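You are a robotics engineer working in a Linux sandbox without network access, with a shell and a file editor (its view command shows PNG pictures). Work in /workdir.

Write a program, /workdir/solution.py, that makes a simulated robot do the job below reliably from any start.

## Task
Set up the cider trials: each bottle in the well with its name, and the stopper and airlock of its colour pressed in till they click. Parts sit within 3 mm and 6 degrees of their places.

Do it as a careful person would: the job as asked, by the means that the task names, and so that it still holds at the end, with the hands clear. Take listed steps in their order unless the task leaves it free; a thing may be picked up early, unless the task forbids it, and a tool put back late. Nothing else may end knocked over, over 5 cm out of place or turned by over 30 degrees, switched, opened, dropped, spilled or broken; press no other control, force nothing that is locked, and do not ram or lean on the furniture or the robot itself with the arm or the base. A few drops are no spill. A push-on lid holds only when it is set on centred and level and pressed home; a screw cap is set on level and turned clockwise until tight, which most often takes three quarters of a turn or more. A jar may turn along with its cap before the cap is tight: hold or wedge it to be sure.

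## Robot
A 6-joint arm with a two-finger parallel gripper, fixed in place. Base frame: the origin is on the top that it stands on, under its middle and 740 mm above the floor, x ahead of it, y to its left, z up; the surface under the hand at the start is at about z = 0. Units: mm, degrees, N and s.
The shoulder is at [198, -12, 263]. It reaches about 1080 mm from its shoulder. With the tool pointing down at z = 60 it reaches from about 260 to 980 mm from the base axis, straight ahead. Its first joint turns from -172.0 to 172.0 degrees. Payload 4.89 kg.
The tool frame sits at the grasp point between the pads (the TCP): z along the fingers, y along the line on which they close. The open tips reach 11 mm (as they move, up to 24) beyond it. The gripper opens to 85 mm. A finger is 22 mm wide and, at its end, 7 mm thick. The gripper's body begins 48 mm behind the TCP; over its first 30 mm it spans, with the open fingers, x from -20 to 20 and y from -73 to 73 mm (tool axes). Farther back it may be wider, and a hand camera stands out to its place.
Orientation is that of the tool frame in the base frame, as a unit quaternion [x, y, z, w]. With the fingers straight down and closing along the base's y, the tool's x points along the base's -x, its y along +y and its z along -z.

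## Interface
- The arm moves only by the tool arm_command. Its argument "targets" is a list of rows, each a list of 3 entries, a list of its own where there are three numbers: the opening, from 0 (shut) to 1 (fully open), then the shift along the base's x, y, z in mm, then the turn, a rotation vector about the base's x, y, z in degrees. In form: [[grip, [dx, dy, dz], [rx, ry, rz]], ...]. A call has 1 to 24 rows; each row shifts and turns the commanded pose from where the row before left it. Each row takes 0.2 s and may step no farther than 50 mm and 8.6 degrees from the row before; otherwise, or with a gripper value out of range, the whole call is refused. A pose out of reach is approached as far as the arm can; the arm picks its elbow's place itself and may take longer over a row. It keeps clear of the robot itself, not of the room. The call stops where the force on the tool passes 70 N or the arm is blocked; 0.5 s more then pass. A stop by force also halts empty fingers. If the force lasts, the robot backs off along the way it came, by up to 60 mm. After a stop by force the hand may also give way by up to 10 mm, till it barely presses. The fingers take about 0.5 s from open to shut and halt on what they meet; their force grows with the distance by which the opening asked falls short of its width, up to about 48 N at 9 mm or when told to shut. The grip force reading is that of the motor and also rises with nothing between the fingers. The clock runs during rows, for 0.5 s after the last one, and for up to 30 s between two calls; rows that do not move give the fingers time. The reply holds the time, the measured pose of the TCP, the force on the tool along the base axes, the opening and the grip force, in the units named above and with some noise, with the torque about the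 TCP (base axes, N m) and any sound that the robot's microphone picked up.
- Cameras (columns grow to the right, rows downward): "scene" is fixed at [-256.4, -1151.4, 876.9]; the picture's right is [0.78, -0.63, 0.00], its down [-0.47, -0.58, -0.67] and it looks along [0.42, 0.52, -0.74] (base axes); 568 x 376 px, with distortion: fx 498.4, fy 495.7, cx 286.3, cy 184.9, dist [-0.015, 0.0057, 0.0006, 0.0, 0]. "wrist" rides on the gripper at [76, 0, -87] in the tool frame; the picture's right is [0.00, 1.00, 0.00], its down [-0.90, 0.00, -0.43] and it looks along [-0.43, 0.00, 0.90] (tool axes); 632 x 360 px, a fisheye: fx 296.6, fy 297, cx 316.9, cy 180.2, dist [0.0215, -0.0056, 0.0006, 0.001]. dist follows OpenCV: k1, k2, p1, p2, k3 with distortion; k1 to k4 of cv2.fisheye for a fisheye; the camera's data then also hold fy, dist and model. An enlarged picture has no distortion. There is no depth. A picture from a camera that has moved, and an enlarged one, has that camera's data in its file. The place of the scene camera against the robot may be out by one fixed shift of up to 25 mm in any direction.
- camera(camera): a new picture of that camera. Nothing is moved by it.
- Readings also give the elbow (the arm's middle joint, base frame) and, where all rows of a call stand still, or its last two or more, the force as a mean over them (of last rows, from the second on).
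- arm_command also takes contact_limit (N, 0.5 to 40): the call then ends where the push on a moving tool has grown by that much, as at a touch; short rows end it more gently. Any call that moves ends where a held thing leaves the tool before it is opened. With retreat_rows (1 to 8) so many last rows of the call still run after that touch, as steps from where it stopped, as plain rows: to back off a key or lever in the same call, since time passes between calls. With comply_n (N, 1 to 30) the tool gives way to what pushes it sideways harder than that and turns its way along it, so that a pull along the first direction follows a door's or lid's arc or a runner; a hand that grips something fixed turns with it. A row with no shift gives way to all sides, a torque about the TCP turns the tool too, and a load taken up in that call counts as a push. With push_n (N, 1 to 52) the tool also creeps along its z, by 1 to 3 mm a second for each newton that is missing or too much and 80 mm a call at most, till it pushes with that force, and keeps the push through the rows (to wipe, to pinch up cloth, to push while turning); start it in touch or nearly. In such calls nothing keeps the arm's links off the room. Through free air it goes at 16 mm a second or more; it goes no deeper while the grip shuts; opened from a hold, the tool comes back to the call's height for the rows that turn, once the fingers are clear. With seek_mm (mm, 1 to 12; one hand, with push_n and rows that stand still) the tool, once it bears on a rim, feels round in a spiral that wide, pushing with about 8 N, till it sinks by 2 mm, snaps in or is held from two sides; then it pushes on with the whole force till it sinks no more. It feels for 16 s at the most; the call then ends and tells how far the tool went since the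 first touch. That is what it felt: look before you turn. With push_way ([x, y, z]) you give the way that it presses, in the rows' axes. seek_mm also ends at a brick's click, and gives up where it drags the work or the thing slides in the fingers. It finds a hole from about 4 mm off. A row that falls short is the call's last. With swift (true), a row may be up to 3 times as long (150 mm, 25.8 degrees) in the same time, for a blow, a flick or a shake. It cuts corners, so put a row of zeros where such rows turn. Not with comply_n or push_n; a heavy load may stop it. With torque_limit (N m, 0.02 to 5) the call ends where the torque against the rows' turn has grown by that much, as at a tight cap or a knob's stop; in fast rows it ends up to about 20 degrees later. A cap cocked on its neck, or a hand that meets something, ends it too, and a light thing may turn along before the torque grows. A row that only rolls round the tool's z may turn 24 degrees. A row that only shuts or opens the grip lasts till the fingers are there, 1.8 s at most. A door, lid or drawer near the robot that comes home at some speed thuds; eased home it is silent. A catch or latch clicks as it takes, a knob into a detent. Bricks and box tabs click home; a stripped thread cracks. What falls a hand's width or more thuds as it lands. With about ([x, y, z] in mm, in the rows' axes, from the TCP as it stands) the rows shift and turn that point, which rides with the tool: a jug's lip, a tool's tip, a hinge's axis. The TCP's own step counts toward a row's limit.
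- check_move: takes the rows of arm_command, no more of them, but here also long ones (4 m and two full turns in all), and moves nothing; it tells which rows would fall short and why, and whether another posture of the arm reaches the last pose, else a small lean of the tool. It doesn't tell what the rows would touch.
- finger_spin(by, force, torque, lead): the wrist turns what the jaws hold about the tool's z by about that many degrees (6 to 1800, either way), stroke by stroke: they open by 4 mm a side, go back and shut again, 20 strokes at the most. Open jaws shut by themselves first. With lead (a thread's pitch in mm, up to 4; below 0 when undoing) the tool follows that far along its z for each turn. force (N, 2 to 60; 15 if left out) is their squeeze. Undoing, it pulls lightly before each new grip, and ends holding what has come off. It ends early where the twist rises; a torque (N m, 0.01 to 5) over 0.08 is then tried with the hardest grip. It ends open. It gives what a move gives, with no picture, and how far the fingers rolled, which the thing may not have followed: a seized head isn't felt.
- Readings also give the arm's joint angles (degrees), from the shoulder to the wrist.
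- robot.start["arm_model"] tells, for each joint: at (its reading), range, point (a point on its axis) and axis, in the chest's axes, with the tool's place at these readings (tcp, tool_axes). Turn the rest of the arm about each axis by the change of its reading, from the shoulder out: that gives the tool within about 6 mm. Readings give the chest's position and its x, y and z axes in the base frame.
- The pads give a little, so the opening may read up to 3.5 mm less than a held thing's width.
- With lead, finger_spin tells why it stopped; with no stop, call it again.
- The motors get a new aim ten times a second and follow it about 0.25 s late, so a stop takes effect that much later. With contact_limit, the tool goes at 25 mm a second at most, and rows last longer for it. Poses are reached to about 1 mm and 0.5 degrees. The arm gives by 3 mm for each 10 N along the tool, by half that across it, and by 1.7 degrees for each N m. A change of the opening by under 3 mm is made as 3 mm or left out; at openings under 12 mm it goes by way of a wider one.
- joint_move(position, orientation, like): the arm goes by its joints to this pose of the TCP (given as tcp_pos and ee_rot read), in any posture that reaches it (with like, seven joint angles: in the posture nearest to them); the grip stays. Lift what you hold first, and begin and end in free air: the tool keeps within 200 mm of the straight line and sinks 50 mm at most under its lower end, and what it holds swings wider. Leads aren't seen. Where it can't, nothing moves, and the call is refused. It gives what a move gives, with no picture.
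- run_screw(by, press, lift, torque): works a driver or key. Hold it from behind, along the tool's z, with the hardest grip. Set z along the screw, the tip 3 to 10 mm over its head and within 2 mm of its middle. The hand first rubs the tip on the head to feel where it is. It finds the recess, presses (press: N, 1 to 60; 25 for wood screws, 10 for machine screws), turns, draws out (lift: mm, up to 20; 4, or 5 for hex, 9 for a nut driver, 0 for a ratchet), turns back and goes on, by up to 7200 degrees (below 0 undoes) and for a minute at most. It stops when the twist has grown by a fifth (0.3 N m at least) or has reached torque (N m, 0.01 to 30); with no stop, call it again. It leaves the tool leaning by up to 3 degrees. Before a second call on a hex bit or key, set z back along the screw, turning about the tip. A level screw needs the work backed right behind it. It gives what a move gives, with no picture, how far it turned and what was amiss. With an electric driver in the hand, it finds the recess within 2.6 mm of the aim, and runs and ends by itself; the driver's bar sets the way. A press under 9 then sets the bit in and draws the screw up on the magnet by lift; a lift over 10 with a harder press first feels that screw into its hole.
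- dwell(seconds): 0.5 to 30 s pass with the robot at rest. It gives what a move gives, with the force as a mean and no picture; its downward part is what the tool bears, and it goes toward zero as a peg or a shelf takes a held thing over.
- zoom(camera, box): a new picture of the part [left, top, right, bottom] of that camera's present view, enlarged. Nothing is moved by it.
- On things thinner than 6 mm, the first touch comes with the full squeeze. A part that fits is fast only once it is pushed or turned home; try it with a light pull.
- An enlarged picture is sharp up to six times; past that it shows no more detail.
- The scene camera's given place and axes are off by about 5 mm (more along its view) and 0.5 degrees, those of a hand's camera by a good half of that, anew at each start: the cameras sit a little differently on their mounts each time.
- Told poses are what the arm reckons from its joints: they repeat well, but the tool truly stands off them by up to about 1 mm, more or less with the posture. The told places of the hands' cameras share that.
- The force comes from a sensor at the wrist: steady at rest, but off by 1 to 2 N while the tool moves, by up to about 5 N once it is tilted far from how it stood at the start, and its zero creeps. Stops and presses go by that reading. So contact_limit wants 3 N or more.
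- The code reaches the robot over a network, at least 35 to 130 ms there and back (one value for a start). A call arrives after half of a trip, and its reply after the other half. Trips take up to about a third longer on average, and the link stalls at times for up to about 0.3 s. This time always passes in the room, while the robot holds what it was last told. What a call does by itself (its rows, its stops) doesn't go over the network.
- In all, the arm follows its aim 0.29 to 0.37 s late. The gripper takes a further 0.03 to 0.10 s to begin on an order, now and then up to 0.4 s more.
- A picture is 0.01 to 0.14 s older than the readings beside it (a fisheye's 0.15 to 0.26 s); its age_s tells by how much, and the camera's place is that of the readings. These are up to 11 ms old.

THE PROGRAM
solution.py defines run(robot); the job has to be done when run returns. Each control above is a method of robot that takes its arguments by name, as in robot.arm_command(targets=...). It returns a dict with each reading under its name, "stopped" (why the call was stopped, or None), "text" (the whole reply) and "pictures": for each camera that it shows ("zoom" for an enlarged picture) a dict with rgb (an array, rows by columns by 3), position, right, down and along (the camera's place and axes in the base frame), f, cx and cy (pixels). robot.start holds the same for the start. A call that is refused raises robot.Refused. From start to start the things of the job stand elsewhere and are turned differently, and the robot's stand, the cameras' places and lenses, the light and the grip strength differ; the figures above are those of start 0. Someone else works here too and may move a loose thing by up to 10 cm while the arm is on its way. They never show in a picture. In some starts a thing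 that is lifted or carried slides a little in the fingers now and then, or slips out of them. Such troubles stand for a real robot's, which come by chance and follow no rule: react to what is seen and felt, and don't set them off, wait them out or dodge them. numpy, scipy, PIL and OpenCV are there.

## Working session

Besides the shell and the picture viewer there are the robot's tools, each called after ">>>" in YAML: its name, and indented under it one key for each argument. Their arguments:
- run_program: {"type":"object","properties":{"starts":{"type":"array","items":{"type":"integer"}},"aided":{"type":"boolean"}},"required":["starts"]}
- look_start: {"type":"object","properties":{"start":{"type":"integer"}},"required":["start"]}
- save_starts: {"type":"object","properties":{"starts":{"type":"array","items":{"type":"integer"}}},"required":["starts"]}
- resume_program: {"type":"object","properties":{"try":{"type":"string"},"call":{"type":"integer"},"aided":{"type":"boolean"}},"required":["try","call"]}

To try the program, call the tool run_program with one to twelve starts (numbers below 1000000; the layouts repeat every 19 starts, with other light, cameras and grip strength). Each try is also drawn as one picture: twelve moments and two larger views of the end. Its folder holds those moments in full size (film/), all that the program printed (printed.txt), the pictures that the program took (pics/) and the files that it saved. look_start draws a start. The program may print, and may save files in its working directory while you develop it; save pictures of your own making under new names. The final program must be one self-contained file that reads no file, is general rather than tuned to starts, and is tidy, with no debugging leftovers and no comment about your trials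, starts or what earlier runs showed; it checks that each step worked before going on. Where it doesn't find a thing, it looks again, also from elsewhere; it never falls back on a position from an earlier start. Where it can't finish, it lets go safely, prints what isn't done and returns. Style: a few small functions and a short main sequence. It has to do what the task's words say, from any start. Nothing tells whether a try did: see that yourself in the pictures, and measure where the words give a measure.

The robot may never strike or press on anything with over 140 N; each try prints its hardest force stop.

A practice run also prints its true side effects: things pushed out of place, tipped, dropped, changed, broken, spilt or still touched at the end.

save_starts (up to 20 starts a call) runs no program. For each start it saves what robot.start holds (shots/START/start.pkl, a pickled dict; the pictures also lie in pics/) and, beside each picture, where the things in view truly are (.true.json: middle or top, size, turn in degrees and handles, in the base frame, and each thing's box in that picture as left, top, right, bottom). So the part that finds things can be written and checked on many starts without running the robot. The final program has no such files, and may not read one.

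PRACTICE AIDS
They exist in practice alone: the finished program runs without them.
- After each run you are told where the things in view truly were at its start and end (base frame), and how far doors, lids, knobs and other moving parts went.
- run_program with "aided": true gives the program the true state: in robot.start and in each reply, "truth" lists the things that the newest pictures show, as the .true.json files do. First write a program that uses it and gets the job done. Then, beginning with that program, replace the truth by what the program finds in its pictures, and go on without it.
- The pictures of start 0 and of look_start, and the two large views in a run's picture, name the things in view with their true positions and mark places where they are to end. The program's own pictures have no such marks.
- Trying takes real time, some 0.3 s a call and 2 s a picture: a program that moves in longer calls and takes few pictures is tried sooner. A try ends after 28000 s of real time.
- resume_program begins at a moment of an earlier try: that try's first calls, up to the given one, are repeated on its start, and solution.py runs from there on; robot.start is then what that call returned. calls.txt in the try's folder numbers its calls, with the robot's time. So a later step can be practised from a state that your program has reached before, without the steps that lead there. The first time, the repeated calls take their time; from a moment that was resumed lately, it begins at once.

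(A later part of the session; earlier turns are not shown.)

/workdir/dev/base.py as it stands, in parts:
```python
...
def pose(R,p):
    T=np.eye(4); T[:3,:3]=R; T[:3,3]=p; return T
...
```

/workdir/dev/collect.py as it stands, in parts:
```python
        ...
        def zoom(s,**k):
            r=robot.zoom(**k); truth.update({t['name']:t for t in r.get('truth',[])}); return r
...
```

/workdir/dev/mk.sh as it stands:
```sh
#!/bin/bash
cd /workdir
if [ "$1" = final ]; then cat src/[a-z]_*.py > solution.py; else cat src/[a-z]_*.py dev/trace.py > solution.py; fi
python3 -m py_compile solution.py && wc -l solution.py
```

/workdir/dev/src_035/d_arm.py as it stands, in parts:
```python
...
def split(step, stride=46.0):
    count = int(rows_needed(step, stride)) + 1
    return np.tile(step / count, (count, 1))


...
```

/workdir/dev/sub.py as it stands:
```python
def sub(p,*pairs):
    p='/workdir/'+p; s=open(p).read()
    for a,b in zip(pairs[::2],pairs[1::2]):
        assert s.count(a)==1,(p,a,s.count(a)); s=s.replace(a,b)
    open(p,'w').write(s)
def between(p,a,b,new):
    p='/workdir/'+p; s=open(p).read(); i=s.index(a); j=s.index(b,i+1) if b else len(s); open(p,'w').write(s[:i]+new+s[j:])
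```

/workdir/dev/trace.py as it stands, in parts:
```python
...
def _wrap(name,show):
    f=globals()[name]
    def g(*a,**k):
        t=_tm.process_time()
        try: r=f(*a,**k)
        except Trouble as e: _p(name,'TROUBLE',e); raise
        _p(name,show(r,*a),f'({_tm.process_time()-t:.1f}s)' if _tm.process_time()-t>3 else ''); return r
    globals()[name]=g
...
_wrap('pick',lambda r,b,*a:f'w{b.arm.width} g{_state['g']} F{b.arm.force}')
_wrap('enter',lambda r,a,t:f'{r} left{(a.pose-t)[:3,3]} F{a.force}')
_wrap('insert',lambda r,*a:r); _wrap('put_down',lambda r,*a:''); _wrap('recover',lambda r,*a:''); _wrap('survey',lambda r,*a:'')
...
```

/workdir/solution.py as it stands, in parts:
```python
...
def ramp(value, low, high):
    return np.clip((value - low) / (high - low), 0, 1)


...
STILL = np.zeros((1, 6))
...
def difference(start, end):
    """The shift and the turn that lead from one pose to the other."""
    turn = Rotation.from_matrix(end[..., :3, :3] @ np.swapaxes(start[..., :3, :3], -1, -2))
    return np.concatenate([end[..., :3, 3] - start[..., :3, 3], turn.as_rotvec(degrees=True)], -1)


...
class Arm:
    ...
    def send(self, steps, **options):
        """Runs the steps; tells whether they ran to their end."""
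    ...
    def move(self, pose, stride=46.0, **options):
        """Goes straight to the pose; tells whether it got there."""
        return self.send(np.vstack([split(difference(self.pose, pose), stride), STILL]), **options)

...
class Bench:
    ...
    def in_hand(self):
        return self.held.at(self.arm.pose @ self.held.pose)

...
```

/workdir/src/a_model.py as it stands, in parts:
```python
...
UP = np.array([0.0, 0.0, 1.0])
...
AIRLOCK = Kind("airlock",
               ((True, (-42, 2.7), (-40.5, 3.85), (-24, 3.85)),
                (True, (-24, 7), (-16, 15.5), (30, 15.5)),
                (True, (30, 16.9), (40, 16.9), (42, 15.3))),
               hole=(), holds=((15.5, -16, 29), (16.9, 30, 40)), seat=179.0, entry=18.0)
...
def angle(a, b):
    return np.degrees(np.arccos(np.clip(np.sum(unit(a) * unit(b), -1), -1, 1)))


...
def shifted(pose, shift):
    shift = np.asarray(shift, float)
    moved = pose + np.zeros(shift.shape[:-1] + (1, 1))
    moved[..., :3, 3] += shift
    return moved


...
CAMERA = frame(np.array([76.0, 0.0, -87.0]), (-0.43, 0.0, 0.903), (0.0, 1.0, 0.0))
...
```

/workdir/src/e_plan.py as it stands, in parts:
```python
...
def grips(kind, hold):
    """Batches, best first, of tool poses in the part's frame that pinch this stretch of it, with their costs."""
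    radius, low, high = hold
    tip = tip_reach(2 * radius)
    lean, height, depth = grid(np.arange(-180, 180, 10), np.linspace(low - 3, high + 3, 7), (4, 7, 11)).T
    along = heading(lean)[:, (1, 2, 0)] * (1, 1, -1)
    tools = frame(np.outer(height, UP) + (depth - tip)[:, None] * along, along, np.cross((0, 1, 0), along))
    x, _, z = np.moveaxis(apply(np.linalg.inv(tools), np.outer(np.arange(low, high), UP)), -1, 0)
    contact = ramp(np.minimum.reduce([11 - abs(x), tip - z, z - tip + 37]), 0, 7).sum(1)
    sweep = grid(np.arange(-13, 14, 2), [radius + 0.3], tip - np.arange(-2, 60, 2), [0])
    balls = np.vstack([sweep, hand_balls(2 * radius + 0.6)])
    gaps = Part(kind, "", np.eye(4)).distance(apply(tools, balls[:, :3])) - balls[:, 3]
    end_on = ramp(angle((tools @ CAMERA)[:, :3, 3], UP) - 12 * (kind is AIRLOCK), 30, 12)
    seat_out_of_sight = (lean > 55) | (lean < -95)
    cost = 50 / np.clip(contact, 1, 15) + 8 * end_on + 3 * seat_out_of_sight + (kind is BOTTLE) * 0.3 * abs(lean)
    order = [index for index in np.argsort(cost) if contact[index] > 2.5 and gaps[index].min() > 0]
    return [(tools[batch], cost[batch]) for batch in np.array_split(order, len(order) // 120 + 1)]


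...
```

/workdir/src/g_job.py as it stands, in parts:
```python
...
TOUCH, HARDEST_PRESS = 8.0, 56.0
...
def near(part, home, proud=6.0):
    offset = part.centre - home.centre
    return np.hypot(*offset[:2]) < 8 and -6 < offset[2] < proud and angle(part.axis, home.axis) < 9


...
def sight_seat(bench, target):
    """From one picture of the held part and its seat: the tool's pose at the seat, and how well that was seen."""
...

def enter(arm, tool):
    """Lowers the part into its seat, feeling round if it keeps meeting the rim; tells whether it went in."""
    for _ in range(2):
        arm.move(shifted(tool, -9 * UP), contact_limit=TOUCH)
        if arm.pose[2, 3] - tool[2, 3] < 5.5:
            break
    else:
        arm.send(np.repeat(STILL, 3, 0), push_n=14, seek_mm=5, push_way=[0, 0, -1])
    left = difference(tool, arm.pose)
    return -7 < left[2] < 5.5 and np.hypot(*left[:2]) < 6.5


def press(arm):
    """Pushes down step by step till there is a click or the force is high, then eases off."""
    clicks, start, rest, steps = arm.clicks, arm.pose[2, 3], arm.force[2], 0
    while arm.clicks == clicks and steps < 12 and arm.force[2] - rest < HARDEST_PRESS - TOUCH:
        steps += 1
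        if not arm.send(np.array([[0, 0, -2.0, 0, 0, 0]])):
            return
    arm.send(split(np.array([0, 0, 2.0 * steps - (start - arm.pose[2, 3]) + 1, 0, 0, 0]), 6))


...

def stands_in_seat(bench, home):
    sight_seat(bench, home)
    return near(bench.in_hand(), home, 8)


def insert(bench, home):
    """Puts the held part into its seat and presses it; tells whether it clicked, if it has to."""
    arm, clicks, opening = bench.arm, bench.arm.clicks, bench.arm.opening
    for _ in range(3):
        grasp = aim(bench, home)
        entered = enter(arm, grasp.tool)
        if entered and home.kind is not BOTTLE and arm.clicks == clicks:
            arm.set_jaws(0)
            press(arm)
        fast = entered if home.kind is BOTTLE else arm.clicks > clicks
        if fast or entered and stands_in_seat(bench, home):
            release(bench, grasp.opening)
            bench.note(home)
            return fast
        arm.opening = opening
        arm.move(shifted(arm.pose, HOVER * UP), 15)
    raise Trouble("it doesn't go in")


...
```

```bash
cd /workdir; python3 dev/summ.py '037*' | grep -v "measure_seat" | cut -c1-190
```

```text
== 037_start50 snaps 6 Fsnap [21, 22, 26, 30, 30, 34]
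   [21 32s] find_part red bottle 0.50 at[ 299.3 -457.5   67.5] tilt0 
   [21 32s] find_part green bottle 0.53 at[  17.6 -554.1   67.5] tilt0 
   [157 294s] pick TROUBLE the fingers didn't get hold of it
   [162 302s] find_part red stopper 0.00 
   [177 332s] best_transfer red stopper NONE 
   [177 332s] best_transfer red stopper NONE 
   [177 332s] best_transfer red stopper c47 w18+16 phi120 tilt58 ASIDE 
   [188 363s]   held [0. 0. 0. 0. 0. 0.] sup0.37 w14.3 g13.5  at[ 295.7 -469.5   57.8] tilt90
   [192 370s] install red stopper done=False
   [197 376s] best_transfer red stopper NONE 
   [209 408s]   held [-0.3 -0.7  1.5 -0.  -0.5  0. ] sup0.45 w24.4 g9.1  at[ 156.8 -458.5  184.7] tilt0
   [241 454s]   held [-0.2  0.4  1.  -0.7 -4.3  0.8] sup0.83 w32.0 g33.9  at[ 155.5 -640.5  224.9] tilt4
   [311 574s]     cmd {SEEK} [137.4, -469.6, 181.1] F [-1.2, -1.7, 1.8] w 31.7 32.9  SANK went: [-2.3, -0.6, -16.2]
== 037_start59 snaps 6 Fsnap [0, 28, 21, 26, 28, 17]
   [21 35s] find_part red bottle 0.45 at[ 342.  -199.8   67.5] tilt0 
   [21 35s] find_part yellow bottle 0.51 at[ 347.3 -394.9   67.5] tilt0 
   [21 35s] find_part green bottle 0.40 at[ 105.9 -399.8   67.5] tilt0 
   [31 69s] best_transfer yellow airlock c29 w31+16 phi-80 tilt80 ASIDE 
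   [46 101s] install green bottle done=False
== 037_start71 snaps 6 Fsnap [17, 30, 25, 23, 33, -2]
   [21 37s] find_part red bottle 0.53 at[ 300.9 -179.1   67.5] tilt0 (3.2s)
   [21 37s] find_part yellow bottle 0.51 at[439.6 -85.1  67.5] tilt0 
   [21 37s] find_part green bottle 0.53 at[366.5 -38.1  67.5] tilt0 
== 037_start73 snaps 6 Fsnap [30, 30, 27, 16, 29, -4]
   [21 37s] find_part red bottle 0.49 at[384.7  34.5  67.5] tilt0 
   [21 37s] find_part green bottle 0.47 at[ 343.4 -381.1   67.5] tilt0 
   [93 194s] best_transfer green stopper c36 w28+16 phi40 tilt25 ASIDE 
   [102 212s] pick TROUBLE it didn't come up with the hand
   [156 317s] pick TROUBLE the fingers didn't get hold of it
   [161 323s] best_transfer green stopper NONE 
   [161 323s] best_transfer green stopper NONE 
   [161 323s] best_transfer green stopper c50 w18+16 phi120 tilt62 ASIDE (3.6s)
   [175 358s] install green stopper done=False
   [207 408s] best_transfer green stopper c32 w28+16 phi-60 tilt4 ASIDE (4.1s)
   [220 436s] install green stopper done=False
   [339 616s] sight_part green airlock moved[ 0.5  1.4 -0.2] sup0.49 at[ 527.4 -307.2  178.7] tilt0 
== 037_start75 snaps 6 Fsnap [23, 25, -2, 29, 27, -3]
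   [21 38s] find_part green bottle 0.54 at[392.2  30.3  67.5] tilt0 
   [50 111s] best_transfer yellow airlock c27 w34+16 phi50 tilt3 ASIDE (7.3s)
   [64 146s] install yellow bottle done=False
== 037_start76 snaps 6 Fsnap [20, 27, 22, 34, 29, 33]
   [22 38s] find_part red bottle 0.52 at[ 155.7 -330.4   67.5] tilt0 
   [22 38s] find_part green bottle 0.49 at[  26.6 -545.3   67.5] tilt0 (3.2s)
   [59 134s] pick TROUBLE it didn't come up with the hand
   [107 249s]   held [-17.5  -0.9  12.5  -0.8 -12.9   0.7] sup0.61 w28.4 g27.6  at[ 144.6 -569.5  134.8] tilt13
   [178 359s] best_transfer red stopper c34 w28+16 phi40 tilt24 ASIDE 
   [193 392s] install red stopper done=False
   [264 522s] pick TROUBLE it didn't come up with the hand
== 037_start77 snaps 6 Fsnap [-2, 30, 24, 24, 32, 20]
   [21 36s] find_part red bottle 0.41 at[ 380.4 -357.6   67.5] tilt0 
   [21 36s] find_part green bottle 0.53 at[ 138.6 -611.6   67.5] tilt0 
== 037_start79 snaps 6 Fsnap [26, 18, 29, 34, -1, 24]
   [21 38s] find_part red bottle 0.48 at[ 549.7 -217.9   67.5] tilt0 
   [21 38s] find_part yellow bottle 0.50 at[404.4 -35.5  67.5] tilt0 (3.0s)
   [88 193s] best_transfer green stopper c32 w28+16 phi40 tilt21 ASIDE (4.8s)
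   [104 226s] install green stopper done=False
   [272 490s] sight_part green airlock moved[-1.   1.2 -0.1] sup0.46 at[ 561.6 -343.2  179.2] tilt0 
== 037_start81 snaps 6 Fsnap [30, 27, 25, 35, 30, 31]
   [21 40s] find_part red bottle 0.51 at[ 144.8 -477.5   67.5] tilt0 
   [21 40s] find_part yellow bottle 0.52 at[ 189.7 -365.7   67.5] tilt0 
   [21 40s] find_part green bottle 0.53 at[ 471.6 -360.5   67.5] tilt0 
   [92 210s] pick TROUBLE it didn't come up with the hand
   [271 521s]   held [-1.2  3.2  2.1 -0.4  3.2 -0.9] sup0.47 w33.6 g37.9  at[ 306.7 -355.1  224.9] tilt3
   [276 546s]     cmd {SEEK} [313.3, -365.4, 239.3] F [1.2, 1.4, 10.8] w 33.6 38.1   went: [-4.5, 3.0, -0.6]
   [276 546s] enter False left[-4.4  3.  17.2] F[-0.1  0.5  8.9] 
   [279 552s]   held [ 1.  -2.7  1.9  0.2  2.3  0.3] sup0.47 w33.6 g38.2  at[ 307.1 -355.8  226.4] tilt3
   [283 577s]     cmd {SEEK} [296.7, -362.2, 219.2] F [1.0, -1.5, 10.4] w 33.6 37.2   went: [5.0, 4.9, -3.1]
   [298 592s]   held [  3.8  -0.6 -33.1   0.2 -49.4   0.4] sup0.81 w33.6 g48.6  at[ 286.2 -367.8  165.4] tilt49
   [298 592s] stands_in_seat False 
   [311 628s]     cmd {SEEK} [297.9, -359.5, 222.4] F [1.3, -3.1, 7.0] w 33.6 31.0   went: [2.8, 3.9, -0.4]
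   [311 628s] enter False left[ 2.   3.8 17.3] F[ 1.6 -1.9  9.5] 
   [336 677s]   held [ 4.1 -0.9  8.  -0.  11.7 -0.1] sup0.80 w32.0 g48.4  at[ 307.  -367.4  224.7] tilt12
   [341 703s]     cmd {SEEK} [303.5, -340.4, 202.2] F [0.1, 1.3, 6.9] w 32.0 48.5   went: [-4.7, -0.3, 0.3]
   [356 718s]   held [  1.8  -0.7 -16.1   0.  -33.6  -0. ] sup0.81 w31.7 g48.1  at[ 303.7 -350.9  180.8] tilt33
   [356 718s] stands_in_seat False 
== 037_start82 snaps 6 Fsnap [20, 24, 27, 16, 32, 37]
   [240 439s] sight_part red airlock moved[0. 0. 0.] sup0.00 at[  57.  -913.6   16.2] tilt89 
   [240 439s] pick TROUBLE it is no longer where it was
   [245 445s] find_part red airlock 0.00 
   [271 500s]     cmd {} [106.9, -869.6, 298.9] F [1.0, -0.4, 0.6] w 24.8 0.0 thud stopped in row 12: the held thing left the tool 
   [271 500s] hover TROUBLE the arm was stopped on its way
== 037_start83 snaps 6 Fsnap [30, 17, -1, -2, 24, -1]
   [21 34s] find_part red bottle 0.45 at[ 278.1 -515.    67.5] tilt0 
   [21 34s] find_part green bottle 0.43 at[ 319.1 -375.3   67.5] tilt0 
   [60 130s] sight_part yellow bottle moved[-3.5 -3.9 -1.4] sup0.49 at[ 153.  -553.3   74.1] tilt0 
   [173 337s]   held [-4.4 -0.3  3.7 -0.   2.7  0.1] sup0.73 w31.6 g32.3  at[ 159.8 -637.9  222.3] tilt3
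== 037_start85 snaps 6 Fsnap [26, 20, 24, 27, -1, 23]
   [21 34s] find_part yellow bottle 0.52 at[  90.4 -386.2   67.5] tilt0 
   [21 34s] find_part green bottle 0.52 at[ 324.8 -431.5   67.5] tilt0 
   [127 258s] pick TROUBLE the fingers didn't get hold of it
   [160 316s] find_part yellow stopper 0.00 
   [170 331s] find_part yellow stopper 0.44 at[ 256.9 -598.4   14.4] tilt174 
   [175 348s] best_transfer yellow stopper NONE 
   [175 348s] best_transfer yellow stopper NONE 
   [175 348s] best_transfer yellow stopper c44 w18+16 phi110 tilt55 ASIDE (4.5s)
   [184 380s]   held [-6.2  1.2  4.1 -0.1  7.8 -0.2] sup0.55 w14.9 g7.8  at[ 296.6 -408.1   56.3] tilt98
   [191 391s] install yellow stopper done=False
   [196 398s] best_transfer yellow stopper c40 w28+16 phi40 tilt48 ASIDE 
   [211 428s] install yellow stopper done=False
```

```bash
cd /workdir; sed -n '/^\[26[0-9] /,$p' runs/037_start81/trace.txt | cut -c1-210 | head -75
```

```text
[261 495s] find_part red airlock 0.89 at[ 170.3 -823.3   16.2] tilt89 
[261 495s] best_transfer red airlock c43 w34+16 phi-70 tilt19 (4.2s)
[264 505s] sight_part red airlock moved[ 0.3  0.1 -0.2] sup0.60 at[ 170.5 -823.2   16. ] tilt89 
[266 509s]     cmd {'contact_limit': 8.0} [207.8, -838.6, 32.6] F [0.1, -0.2, 1.1] w 50.4 0.1   
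[268 513s] pick w33.6 g38.5 F[0.4 0.4 0.2] 
[270 521s] hover c16 
[271 521s]   held [-1.2  3.2  2.1 -0.4  3.2 -0.9] sup0.47 w33.6 g37.9  at[ 306.7 -355.1  224.9] tilt3
[271 521s] measure_seat [-1.1  0.4  0. ] sup0.62 
[274 527s]     cmd {'contact_limit': 8.0} [317.3, -367.5, 240.0] F [-0.4, 1.1, 3.3] w 33.6 37.6  stopped in row 2: TOUCH 
[275 528s]     cmd {'contact_limit': 8.0} [317.5, -367.9, 240.0] F [-0.2, 0.3, 2.6] w 33.6 37.8  stopped in row 1: TOUCH 
[276 546s]     cmd {'push_n': 14, 'seek_mm': 5, 'push_way': [0, 0, -1]} [313.3, -365.4, 239.3] F [1.2, 1.4, 10.8] w 33.6 38.1   the tool went since the first touch: [-4.5, 3.0, -0.6]
[276 546s] enter False left[-4.4  3.  17.2] F[-0.1  0.5  8.9] 
[278 552s] hover c15 
[279 552s]   held [ 1.  -2.7  1.9  0.2  2.3  0.3] sup0.47 w33.6 g38.2  at[ 307.1 -355.8  226.4] tilt3
[279 552s] measure_seat [-0.7  0.9  0. ] sup0.57 
[281 556s]     cmd {'contact_limit': 8.0} [293.1, -367.3, 239.8] F [1.8, -0.6, 3.1] w 33.6 37.8  stopped in row 2: TOUCH 
[282 558s]     cmd {'contact_limit': 8.0} [292.5, -367.3, 239.0] F [1.3, -1.2, 1.6] w 33.6 38.0  stopped in row 1: TOUCH 
[283 577s]     cmd {'push_n': 14, 'seek_mm': 5, 'push_way': [0, 0, -1]} [296.7, -362.2, 219.2] F [1.0, -1.5, 10.4] w 33.6 37.2   the tool went since the first touch: [5.0, 4.9, -3.1]
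[283 577s] enter True left[ 4.2  4.7 -3.4] F[ 1.  -0.9  8.8] 
[298 592s]   held [  3.8  -0.6 -33.1   0.2 -49.4   0.4] sup0.81 w33.6 g48.6  at[ 286.2 -367.8  165.4] tilt49
[298 592s] measure_seat [0. 0. 0.] sup0.00 
[298 592s] stands_in_seat False 
[300 599s] hover c39 
[301 599s]   held [ 0.5 -0.5 -1.9 -0.1 -3.1  0.2] sup0.75 w33.6 g30.6  at[ 304.5 -359.8  226.4] tilt3
[301 599s] measure_seat [0. 0. 0.] sup0.00 
[304 604s]     cmd {'contact_limit': 8.0} [296.4, -362.8, 232.8] F [1.4, -1.9, 1.9] w 33.6 31.0   
[305 604s]   held [ 0.8  0.1 -0.8 -0.  -1.5  0.1] sup0.79 w33.6 g31.0  at[ 306.  -359.3  206.9] tilt1
[305 604s] measure_seat [0. 0. 0.] sup0.00 
[309 609s]     cmd {'contact_limit': 8.0} [295.4, -363.6, 223.0] F [1.0, -1.4, 3.0] w 33.6 31.1  stopped in row 1: TOUCH 
[310 610s]     cmd {'contact_limit': 8.0} [295.3, -363.5, 222.8] F [1.6, -1.1, 2.5] w 33.6 30.7  stopped in row 1: TOUCH 
[311 628s]     cmd {'push_n': 14, 'seek_mm': 5, 'push_way': [0, 0, -1]} [297.9, -359.5, 222.4] F [1.3, -3.1, 7.0] w 33.6 31.0   the tool went since the first touch: [2.8, 3.9, -0.4]
[311 628s] enter False left[ 2.   3.8 17.3] F[ 1.6 -1.9  9.5] 
[312 629s] insert TROUBLE it doesn't go in
[312 629s] install TROUBLE it doesn't go in
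[314 636s] hover c23 
[315 636s]   held [ 0.9  0.6  1.5 -0.   1.9  0. ] sup0.80 w33.6 g31.1  at[ 146.3 -667.9   64.1] tilt88
[317 640s]     cmd {'contact_limit': 5} [146.7, -645.4, 29.5] F [0.7, 0.8, 2.0] w 33.6 31.0  stopped in row 2: TOUCH 
[319 643s] put_down  
[319 643s] recover  
[324 648s] find_part red airlock 0.87 at[ 146.3 -670.2   16.2] tilt89 
[324 648s] best_transfer red airlock c40 w31+16 phi-50 tilt39 
[328 659s] sight_part red airlock moved[ 3.9  0.9 -0.7] sup0.52 at[ 150.2 -669.4   15.5] tilt89 
[331 665s]     cmd {'contact_limit': 8.0} [149.5, -650.2, 30.4] F [-0.3, -0.7, 0.4] w 47.2 0.1   
[333 669s] pick w32.0 g48.2 F[-0.3 -1.  -1.6] 
[335 677s] hover c12 
[336 677s]   held [ 4.1 -0.9  8.  -0.  11.7 -0.1] sup0.80 w32.0 g48.4  at[ 307.  -367.4  224.7] tilt12
[336 677s] measure_seat [0.6 0.2 0. ] sup0.53 
[339 683s]     cmd {'contact_limit': 8.0} [306.9, -340.4, 216.9] F [-0.4, -0.5, -1.2] w 32.0 48.1  stopped in row 2: TOUCH 
[340 684s]     cmd {'contact_limit': 8.0} [306.9, -340.5, 216.8] F [-1.0, -0.4, -0.9] w 32.0 47.9  stopped in row 1: TOUCH 
[341 703s]     cmd {'push_n': 14, 'seek_mm': 5, 'push_way': [0, 0, -1]} [303.5, -340.4, 202.2] F [0.1, 1.3, 6.9] w 32.0 48.5   the tool went since the first touch: [-4.7, -0.3, 0.3]
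[341 703s] enter True left[-3.7  0.2 -2.2] F[-0.5  1.   6.5] 
[353 715s]     cmd {} [303.4, -342.7, 194.9] F [-2.2, -4.3, 44.1] w 31.7 48.9   
[354 716s]     cmd {} [303.2, -342.6, 192.6] F [-0.9, -5.2, 44.7] w 31.7 48.3   
[356 718s]   held [  1.8  -0.7 -16.1   0.  -33.6  -0. ] sup0.81 w31.7 g48.1  at[ 303.7 -350.9  180.8] tilt33
[356 718s] measure_seat [0. 0. 0.] sup0.00 
[356 718s] stands_in_seat False 
[359 729s] hover c41 
[360 729s]   held [-0.6  2.1  0.2 -0.1 -0.6 -0. ] sup0.66 w31.7 g47.4  at[ 307.7 -357.9  225.7] tilt1
[360 729s] measure_seat [-1.1  0.4  0. ] sup0.73 
[362 733s]     cmd {'contact_limit': 8.0} [318.3, -367.7, 186.1] F [0.3, 0.9, 2.8] w 31.7 47.9  stopped in row 2: TOUCH 
[362 733s] enter True left[ 0.6 -0.1  2.4] F[0.3 0.9 2.8] 
[368 740s]     cmd {} [318.7, -367.8, 184.5] F [1.6, 0.2, 31.2] w 31.7 47.9 snap  
[371 744s] insert True (3.3s)
[372 744s] sight_part red airlock moved[-2.7  1.  -0.1] sup0.52 at[ 303.6 -358.4  178.7] tilt0 
[372 744s] install red airlock done=True
 (7.0s)
[374 749s] sight_part red airlock moved[-0.5  0.6 -0.4] sup0.50 at[ 305.9 -358.9  178.4] tilt0 
[375 749s] sight_part yellow airlock moved[-0.1  0.6 -0.1] sup0.81 at[ 306.3 -448.8  178.7] tilt0 
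[376 749s] sight_part green airlock moved[ 1.   0.4 -0.1] sup0.51 at[ 307.4 -539.   178.5] tilt0 
[376 749s] check_rack 9 
```

```bash
cd /workdir; for s in 50 73 85; do echo == $s; grep -B7 -A3 "pick TROUBLE the fingers" runs/037_start$s/trace.txt | cut -c1-200; done
```

```text
== 50
[143 268s] sight_part yellow stopper moved[2.6 0.3 1. ] sup0.84 at[ 158.1 -549.7  141.4] tilt0 
[143 268s] install yellow stopper done=True
 (5.1s)
[148 275s] find_part red stopper 0.91 at[ 101.1 -969.9   13. ] tilt0 
[148 275s] best_transfer red stopper c36 w28+16 phi20 tilt20 
[151 285s] sight_part red stopper moved[-0.5  3.  -0.1] sup0.89 at[ 100.6 -966.9   12.9] tilt0 
[154 290s]     cmd {'contact_limit': 8.0} [99.3, -962.2, 40.0] F [-0.2, 0.4, 1.3] w 44.7 0.0   
[157 294s] pick TROUBLE the fingers didn't get hold of it
[157 294s] install TROUBLE the fingers didn't get hold of it
[157 294s] recover  
[162 302s] find_part red stopper 0.00 
== 73
[142 290s] install yellow stopper done=True
 (7.2s)
[147 295s] find_part red stopper 0.86 at[ 544.3 -164.4   13. ] tilt0 
[147 295s] best_transfer red stopper c31 w28+16 phi0 tilt0 (4.0s)
[151 309s] sight_part red stopper moved[-0.8 -0.2  0.5] sup0.87 at[ 543.5 -164.6   13.5] tilt0 
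[153 313s]     cmd {'contact_limit': 8.0} [543.0, -164.3, 41.0] F [0.3, -0.2, -0.1] w 44.4 0.0   
[154 314s]     cmd {} [543.4, -164.3, 40.3] F [-0.2, -0.9, 0.0] w 26.0 1.2  stopped in row 3: the held thing left the tool 
[156 317s] pick TROUBLE the fingers didn't get hold of it
[156 317s] install TROUBLE the fingers didn't get hold of it
[156 317s] recover  
[161 323s] find_part green stopper 0.86 at[ 625.1 -368.6   18.9] tilt177 
== 85
[114 235s] sight_part green stopper moved[-0.5  1.8  0.4] sup0.64 at[ 153.9 -689.6  141.9] tilt0 
[114 235s] install green stopper done=True
 (7.3s)
[119 241s] find_part yellow stopper 0.92 at[ 244.4 -676.5   13. ] tilt0 
[119 241s] best_transfer yellow stopper c32 w28+16 phi0 tilt0 (3.4s)
[122 249s] sight_part yellow stopper moved[1.5 0.4 0.6] sup0.89 at[ 245.9 -676.1   13.6] tilt0 
[124 254s]     cmd {'contact_limit': 8.0} [245.6, -676.4, 40.0] F [-0.4, 0.2, -0.5] w 44.3 0.1   
[127 258s] pick TROUBLE the fingers didn't get hold of it
[127 258s] install TROUBLE the fingers didn't get hold of it
[127 258s] recover  
[132 268s] find_part red stopper 0.91 at[ -75.8 -598.8   13. ] tilt0 
```

```bash
cd /workdir/runs/037_start81; ls v2[6-9]* v3*; python3 - <<'EOF'
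import cv2,numpy as np
ims=[cv2.imread(f) for f in ['v264_sight.jpg','v271_held.jpg','v279_held.jpg','v305_held.jpg','v328_sight.jpg','v336_held.jpg']]
ims=[cv2.resize(i,(int(i.shape[1]*420/i.shape[0]),420)) for i in ims]
W=max(sum(i.shape[1] for i in ims[:3]),sum(i.shape[1] for i in ims[3:]))
rows=[np.hstack(r) for r in (ims[:3],ims[3:])]
cv2.imwrite('/tmp/m.png',np.vstack([np.pad(r,((0,0),(0,W-r.shape[1]),(0,0))) for r in rows]))
EOF
```

```text
v264_sight.jpg
v271_held.jpg
v279_held.jpg
v298_held.jpg
v301_held.jpg
v305_held.jpg
v315_held.jpg
v328_sight.jpg
v336_held.jpg
v356_held.jpg
v360_held.jpg
v372_sight.jpg
v374_sight.jpg
v375_sight.jpg
v376_sight.jpg
```

View /tmp/m.png

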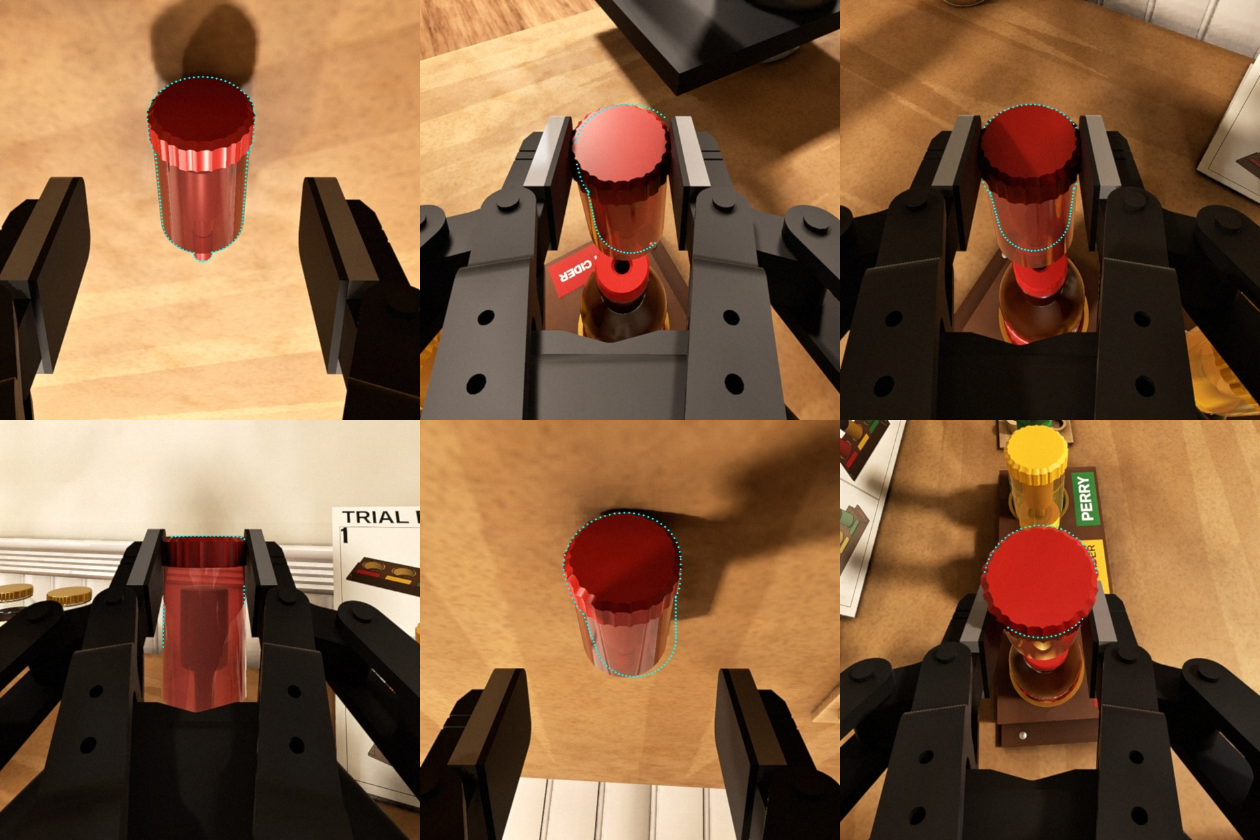

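```bash
cd /workdir; cat > dev/airstat.py <<'EOF'
import re,glob,sys,collections
rows=[]
for f in sorted(sum([glob.glob(f'/workdir/runs/{a}/trace.txt') for a in sys.argv[2:]],[])):
    cur=None
    for l in open(f):
        m=re.search(r'best_transfer (\w+) (\w+) c(\d+) w(\d+)\+(\d+) phi(-?\d+) tilt(\d+)( ASIDE)?',l)
        if m:
            cur=None
            if m.group(2)==sys.argv[1] and not m.group(8): cur=dict(f=f.split('/')[-2],col=m.group(1),c=int(m.group(3)),w=int(m.group(4)),phi=int(m.group(6)),tilt=int(m.group(7)),sup=[],seat=[],seek=0,enter=[],bad=0,d=[]); rows.append(cur)
        if cur is None: continue
        m=re.search(r'held \[(.*?)\] sup(\S+)',l)
        if m: cur['sup'].append(float(m.group(2))); cur['d'].append([float(x) for x in m.group(1).split()])
        m=re.search(r'measure_seat .* sup(\S+)',l)
        if m: cur['seat'].append(float(m.group(1)))
        if 'seek_mm' in l: cur['seek']+=1
        if 'enter ' in l: cur['enter'].append('True' in l)
        if 'stands_in_seat' in l or 'MISHAP' in l: cur['bad']+=1
        if 'install' in l: cur=None
rows=[r for r in rows if r['enter']]
g=collections.defaultdict(list)
for r in rows: g[r['w'],r['phi']].append(r)
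for k in sorted(g):
    R=g[k]; print(k,len(R),'sup %.2f'%(sum(r['sup'][0] for r in R)/len(R)),'min %.2f'%min(r['sup'][0] for r in R),'seat %.2f'%(sum(r['seat'][0] for r in R)/len(R)),'seek',sum(r['seek']>0 for r in R),'multi',sum(len(r['enter'])>1 for r in R), 'c',min(r['c'] for r in R),max(r['c'] for r in R))
for r in rows:
    if r['seek'] or len(r['enter'])>1: print(r['f'],r['col'],r['w'],r['phi'],'sup',r['sup'],'seat',r['seat'],r['enter'],r['d'][0])
EOF
python3 dev/airstat.py airlock '02[0-79]*' '03[057]*'
```

```text
(31, -110) 5 sup 0.84 min 0.79 seat 0.00 seek 2 multi 0 c 39 57
(31, -100) 4 sup 0.84 min 0.78 seat 0.17 seek 0 multi 0 c 36 53
(31, -90) 59 sup 0.82 min 0.62 seat 0.54 seek 5 multi 0 c 25 69
(31, -80) 14 sup 0.72 min 0.49 seat 0.79 seek 2 multi 1 c 28 35
(31, -50) 1 sup 0.80 min 0.80 seat 0.53 seek 1 multi 1 c 40 40
(31, 30) 2 sup 0.84 min 0.83 seat 0.85 seek 1 multi 0 c 25 38
(31, 40) 4 sup 0.72 min 0.70 seat 0.83 seek 0 multi 0 c 25 38
(31, 50) 14 sup 0.83 min 0.65 seat 0.81 seek 0 multi 0 c 29 41
(31, 60) 2 sup 0.76 min 0.70 seat 0.78 seek 0 multi 0 c 42 47
(31, 70) 3 sup 0.84 min 0.80 seat 0.77 seek 0 multi 0 c 39 43
(31, 100) 2 sup 0.78 min 0.74 seat 0.76 seek 0 multi 0 c 40 40
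(31, 110) 1 sup 0.75 min 0.75 seat 0.81 seek 0 multi 0 c 40 40
(34, -70) 1 sup 0.47 min 0.47 seat 0.62 seek 1 multi 1 c 43 43
(34, 50) 2 sup 0.77 min 0.75 seat 0.83 seek 0 multi 0 c 33 52
(34, 60) 3 sup 0.81 min 0.75 seat 0.83 seek 0 multi 0 c 39 57
(34, 70) 1 sup 0.79 min 0.79 seat 0.83 seek 0 multi 0 c 48 48
(34, 80) 1 sup 0.79 min 0.79 seat 0.84 seek 0 multi 0 c 47 47
(34, 110) 1 sup 0.70 min 0.70 seat 0.69 seek 0 multi 0 c 43 43
022_start2 red 31 -80 sup [0.49, 0.54, 0.54] seat [0.72, 0.76, 0.73] [False, False, False] [-0.2, -1.3, -1.6, 0.1, -1.0, 0.1]
022_start2 yellow 31 30 sup [0.83] seat [0.87] [True] [-2.1, -0.7, 3.4, -0.6, -6.9, 0.4]
029_start38 green 31 -90 sup [0.84, 0.76] seat [0.0, 0.64] [True] [0.6, 0.1, -0.7, -0.0, 0.2, -0.3]
029_start41 green 31 -80 sup [0.71] seat [0.84] [True] [0.5, -2.1, 0.3, 0.1, 0.5, 0.4]
029_start41 yellow 31 -90 sup [0.87, 0.78] seat [0.0, 0.69] [True] [0.5, -1.8, -0.3, 0.0, 0.2, -0.1]
035_start50 red 31 -110 sup [0.9, 0.89] seat [0.0, 0.0] [True] [-1.1, 0.9, 1.6, -0.1, -5.9, 0.2]
035_start58 green 31 -90 sup [0.62] seat [0.79] [True] [0.1, 0.4, 0.5, -0.0, 0.5, 0.1]
035_start59 green 31 -90 sup [0.73, 0.64] seat [0.0, 0.62] [True] [1.2, -0.7, -1.1, 0.0, -0.3, 0.4]
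035_start67 green 31 -90 sup [0.64] seat [0.71] [True] [-0.5, -0.6, 0.3, 0.0, 0.3, 0.1]
037_start50 red 31 -110 sup [0.84, 0.86] seat [0.0, 0.41] [True] [-1.2, -0.2, 0.3, -0.0, -0.6, 0.1]
037_start81 red 34 -70 sup [0.47, 0.47, 0.81, 0.75, 0.79] seat [0.62, 0.57, 0.0, 0.0, 0.0] [False, True, False] [-1.2, 3.2, 2.1, -0.4, 3.2, -0.9]
037_start81 red 31 -50 sup [0.8, 0.81, 0.66] seat [0.53, 0.0, 0.73] [True, True] [4.1, -0.9, 8.0, -0.0, 11.7, -0.1]
```

```bash
cd /workdir; export PYTHONPATH=dev:$PYTHONPATH OPENBLAS_NUM_THREADS=1; python3 - <<'EOF'
from sub import sub, between
sub('src/e_plan.py',
'''    end_on = ramp(angle((tools @ CAMERA)[:, :3, 3], UP) - 12 * (kind is AIRLOCK), 30, 12)
''',
'''    off_axis = angle((tools @ CAMERA)[:, :3, 3], UP)
    end_on = 30 * ramp(off_axis, 42, 24) if kind is AIRLOCK else 8 * ramp(off_axis, 30, 12)
''',
'''+ 8 * end_on +''','''+ end_on +''')
between('src/g_job.py','def enter(','def press(',
'''def stands_in_seat(bench, home):
    sight_seat(bench, home)
    return near(bench.in_hand(), home, 8)


def enter(bench, tool, home):
    """Lowers the part into its seat, feeling round if it keeps meeting the rim; tells whether it went in."""
    def is_down():
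        left = difference(tool, bench.arm.pose)
        return -7 < left[2] < 5.5 and np.hypot(*left[:2]) < 6.5

    for _ in range(2):
        bench.arm.move(shifted(tool, -9 * UP), contact_limit=TOUCH)
        if bench.arm.pose[2, 3] - tool[2, 3] < 5.5:
            return is_down()
    bench.arm.send(np.repeat(STILL, 3, 0), push_n=14, seek_mm=5, push_way=[0, 0, -1])
    return is_down() and stands_in_seat(bench, home)


''')
sub('src/g_job.py',
'''def stands_in_seat(bench, home):
    sight_seat(bench, home)
    return near(bench.in_hand(), home, 8)


def insert(''','''def insert(''',
'enter(arm, grasp.tool)','enter(bench, grasp.tool, home)')
sub('dev/trace.py',"_wrap('enter',lambda r,a,t:f'{r} left{(a.pose-t)[:3,3]} F{a.force}')","_wrap('enter',lambda r,b,t,h:f'{r} left{(b.arm.pose-t)[:3,3]} F{b.arm.force}')")
EOF
grep -h -B2 "didn't get hold" runs/02[0-79]*/trace.txt runs/03[057]*/trace.txt | grep -v install | grep -v "^--" | cut -c1-170; sed -n 120,128p runs/037_start85/calls.txt
cat > dev/probe_close.py <<'EOF'

def run(robot):
    r = robot.start
    print(r["tcp_pos"], r["gripper_width"])
    def shot(n):
        p = robot.zoom(camera="wrist", box=[227, 100, 407, 280])["pictures"]["zoom"]
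        cv2.imwrite(f"c{n}.png", p["rgb"][:, :, ::-1])
    shot(0)
    r = robot.arm_command(targets=[[22.4 / 85, [0, 0, 0], [0, 0, 0]]] * 3)
    print(r["text"]); print([t for t in r["truth"] if "yellow st" in t["name"]])
    shot(1)
EOF
cat src/a_model.py dev/probe_close.py > solution.py
```

```text
[89 186s] sight_part green stopper moved[-0.5  1.2  0.5] sup0.89 at[ 376.3 -684.8   13.5] tilt0 
[91 191s]     cmd {'contact_limit': 8.0} [376.1, -684.8, 39.4] F [0.3, 0.1, 1.0] w 44.8 0.1   
[94 195s] pick TROUBLE the fingers didn't get hold of it
[117 260s] sight_part green stopper moved[ 0.4 -0.1  0.6] sup0.89 at[  47.2 -702.1   13.6] tilt0 
[119 264s]     cmd {'contact_limit': 8.0} [46.7, -702.1, 40.4] F [0.5, 0.5, 0.1] w 44.5 0.2   
[122 269s] pick TROUBLE the fingers didn't get hold of it
[172 332s] sight_part red stopper moved[-1.3  0.1  0.5] sup0.89 at[ 341.4 -319.3   13.5] tilt0 
[176 338s]     cmd {'contact_limit': 8.0} [341.8, -318.7, 39.7] F [0.0, 0.5, 0.1] w 44.8 0.0   
[179 344s] pick TROUBLE the fingers didn't get hold of it
[105 230s] sight_part green stopper moved[-0.9 -0.3  0.4] sup0.89 at[ 376.3 -686.2   13.4] tilt0 
[108 236s]     cmd {'contact_limit': 8.0} [375.9, -686.2, 39.8] F [-0.4, 0.3, 0.0] w 44.7 0.1   
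[111 241s] pick TROUBLE the fingers didn't get hold of it
[158 307s] sight_part green stopper moved[-0.5 -0.1  0.4] sup0.89 at[ 475.7 -568.5   13.4] tilt0 
[162 314s]     cmd {'contact_limit': 8.0} [476.0, -567.9, 40.0] F [0.5, 0.3, -0.2] w 44.9 0.0   
[165 318s] pick TROUBLE the fingers didn't get hold of it
[151 285s] sight_part red stopper moved[-0.5  3.  -0.1] sup0.89 at[ 100.6 -966.9   12.9] tilt0 
[154 290s]     cmd {'contact_limit': 8.0} [99.3, -962.2, 40.0] F [-0.2, 0.4, 1.3] w 44.7 0.0   
[157 294s] pick TROUBLE the fingers didn't get hold of it
[153 313s]     cmd {'contact_limit': 8.0} [543.0, -164.3, 41.0] F [0.3, -0.2, -0.1] w 44.4 0.0   
[154 314s]     cmd {} [543.4, -164.3, 40.3] F [-0.2, -0.9, 0.0] w 26.0 1.2  stopped in row 3: the held thing left the tool 
[156 317s] pick TROUBLE the fingers didn't get hold of it
[122 249s] sight_part yellow stopper moved[1.5 0.4 0.6] sup0.89 at[ 245.9 -676.1   13.6] tilt0 
[124 254s]     cmd {'contact_limit': 8.0} [245.6, -676.4, 40.0] F [-0.4, 0.2, -0.5] w 44.3 0.1   
[127 258s] pick TROUBLE the fingers didn't get hold of it
120 246.6 s arm_command
121 249.4 s arm_command
122 249.5 s zoom
123 250.8 s arm_command
124 253.9 s arm_command
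125 255.4 s arm_command
126 256.9 s arm_command
127 258.5 s arm_command
128 262.3 s arm_command
```

>>> resume_program:
  try: "037_start85"
  call: 124
  aided: true

```text
start 85: the program ran to its end; ended at 256 s after 3 calls; force stops 0; side effects: none; picture: runs/038_start85/film.png
truly, at the start (base frame, mm): sweet cider bottle middle [181.0, -317.0, 68.0], turned -174.0 degrees; dry cider bottle middle [91.0, -386.0, 68.0], turned 9.0 degrees; perry bottle middle [324.0, -431.0, 68.0], turned -138.0 degrees; red stopper middle [-75.0, -598.0, 13.0], turned -20.0 degrees; red airlock middle [179.0, -1011.0, 16.0], turned -63.0 degrees; yellow stopper middle [245.0, -676.0, 13.0], turned -39.0 degrees; yellow airlock middle [189.0, -892.0, 16.0], turned -84.0 degrees; green stopper middle [24.0, -593.0, 13.0], turned -88.0 degrees; green airlock middle [125.0, -814.0, 21.0], turned 81.0 degrees; demerara jar middle [485.0, -160.0, 63.0], turned -96.0 degrees
truly, at the end (base frame, mm): sweet cider bottle middle [155.0, -510.0, 76.0], turned -29.0 degrees; dry cider bottle middle [155.0, -599.0, 76.0], turned 51.0 degrees; perry bottle middle [155.0, -690.0, 76.0], turned 43.0 degrees; red stopper middle [-75.0, -598.0, 13.0], turned -20.0 degrees; red airlock middle [179.0, -1011.0, 16.0], turned -63.0 degrees; yellow stopper middle [253.0, -601.0, 13.0], turned 88.0 degrees; yellow airlock middle [189.0, -892.0, 16.0], turned -84.0 degrees; green stopper middle [155.0, -690.0, 142.0], turned 41.0 degrees; green airlock middle [125.0, -814.0, 21.0], turned 81.0 degrees; airlock board middle [66.0, -869.0, 13.0], turned -89.0 degrees; leaflet middle [414.0, -922.0, 133.0], turned -85.0 degrees
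[245.6, -676.2, 40.0] 44.3
clock: 255.5
tcp_pos: [245.5, -676.2, 40.1]
ee_rot: [0.954, 0.298, -0.001, -0.005]
contact_force: [-0.5, -0.1, -0.3]
mean force: [-0.53, 0.05, -0.48]
wrist_torque: [0.02, -0.08, 0.02]
gripper_width: 22.3
grasp_force: 0.0
joint angles: [-85.6, 46.6, 0.0, 87.4, 133.4, 90.2, 59.7]
elbow: [91.1, -306.8, 555.2]
joints allow a turn about the tool's z of: [110.0, -230.0]
chest position: [-0.1, 0.0, 262.9]
chest axes: [[1.0, 0.0, 0.0], [0.0, 1.0, 0.0], [0.0, 0.0, 1.0]]
[{'name': 'yellow stopper', 'centre': [253.0, -601.0, 13.0], 'size': [29.0, 28.0, 26.0], 'yaw': 88.0, 'tilt': 180, 'foot_top_z': [0.0, 26.0]}]
```

```bash
cd /workdir; cat > dev/probe_close.py <<'EOF'

def run(robot):
    r = robot.start
    def shot(n):
        p = robot.zoom(camera="wrist", box=[227, 70, 407, 250])["pictures"]["zoom"]
        cv2.imwrite(f"c{n}.png", p["rgb"][:, :, ::-1])
    shot(0)
    for n, w in enumerate((31, 28, 25, 22, 19)):
        r = robot.arm_command(targets=[[w / 85, [0, 0, 0], [0, 0, 0]]] * 3)
        print(w, r["gripper_width"], r["grasp_force"], r["contact_force"], r["stopped"], [(t["centre"], t["tilt"]) for t in r["truth"] if "yellow st" in t["name"]])
        shot(n + 1)
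EOF
cat src/a_model.py dev/probe_close.py > solution.py
```

```text
(no output)
```

>>> resume_program:
  try: "037_start85"
  call: 124
  aided: true

```text
start 85: the program ran to its end; ended at 261 s after 11 calls; force stops 0; side effects: none; picture: runs/039_start85/film.png
truly, at the start (base frame, mm): sweet cider bottle middle [181.0, -317.0, 68.0], turned -174.0 degrees; dry cider bottle middle [91.0, -386.0, 68.0], turned 9.0 degrees; perry bottle middle [324.0, -431.0, 68.0], turned -138.0 degrees; red stopper middle [-75.0, -598.0, 13.0], turned -20.0 degrees; red airlock middle [179.0, -1011.0, 16.0], turned -63.0 degrees; yellow stopper middle [245.0, -676.0, 13.0], turned -39.0 degrees; yellow airlock middle [189.0, -892.0, 16.0], turned -84.0 degrees; green stopper middle [24.0, -593.0, 13.0], turned -88.0 degrees; green airlock middle [125.0, -814.0, 21.0], turned 81.0 degrees; demerara jar middle [485.0, -160.0, 63.0], turned -96.0 degrees
truly, at the end (base frame, mm): sweet cider bottle middle [155.0, -510.0, 76.0], turned -29.0 degrees; dry cider bottle middle [155.0, -599.0, 76.0], turned 51.0 degrees; perry bottle middle [155.0, -690.0, 76.0], turned 43.0 degrees; red stopper middle [-75.0, -598.0, 13.0], turned -20.0 degrees; red airlock middle [179.0, -1011.0, 16.0], turned -63.0 degrees; yellow stopper middle [253.0, -601.0, 13.0], turned 88.0 degrees; yellow airlock middle [189.0, -892.0, 16.0], turned -84.0 degrees; green stopper middle [155.0, -690.0, 142.0], turned 41.0 degrees; green airlock middle [125.0, -814.0, 21.0], turned 81.0 degrees; airlock board middle [66.0, -869.0, 13.0], turned -89.0 degrees; leaflet middle [414.0, -922.0, 133.0], turned -85.0 degrees
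31 31.6 0.0 [-0.4, 0.1, -0.3] None [([253.0, -601.0, 13.0], 180)]
28 27.6 0.1 [-0.3, 0.2, -0.3] None [([253.0, -601.0, 13.0], 180)]
25 24.5 0.1 [-0.7, 0.1, -0.3] None [([253.0, -601.0, 13.0], 180)]
22 21.7 0.1 [-0.6, 0.3, -0.3] None [([253.0, -601.0, 13.0], 180)]
19 18.3 0.0 [-0.7, 0.0, -0.1] None [([253.0, -601.0, 13.0], 180)]
```

```bash
cd /workdir/runs; python3 - <<'EOF'
import cv2,numpy as np
ims=[cv2.imread(f) for f in ['037_start85/v122_sight.jpg','039_start85/c0.png','039_start85/c1.png']]
cv2.imwrite('/tmp/m.png',np.hstack([cv2.resize(i,(400,400)) for i in ims]))
EOF
```

```text
(no output)
```

View /tmp/m.png

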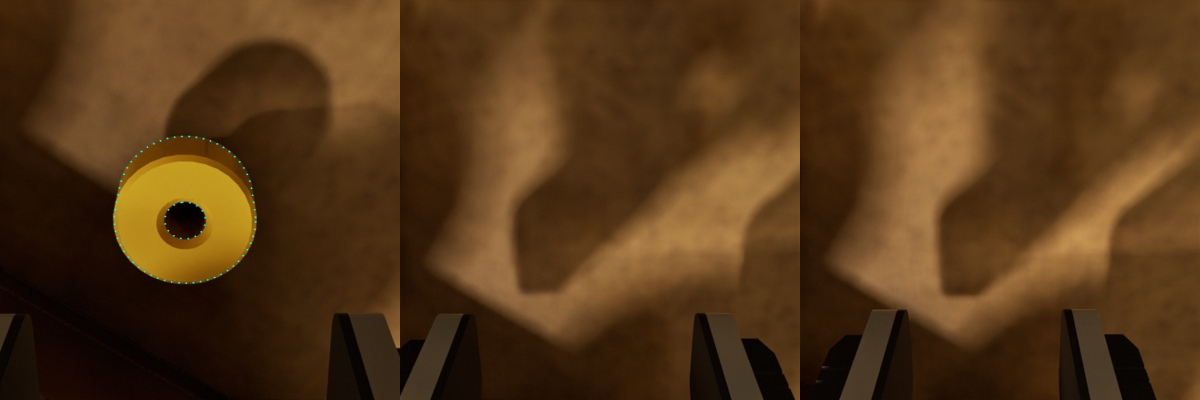

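```bash
cd /workdir; dev/mk.sh
```

```text
1678 solution.py
```

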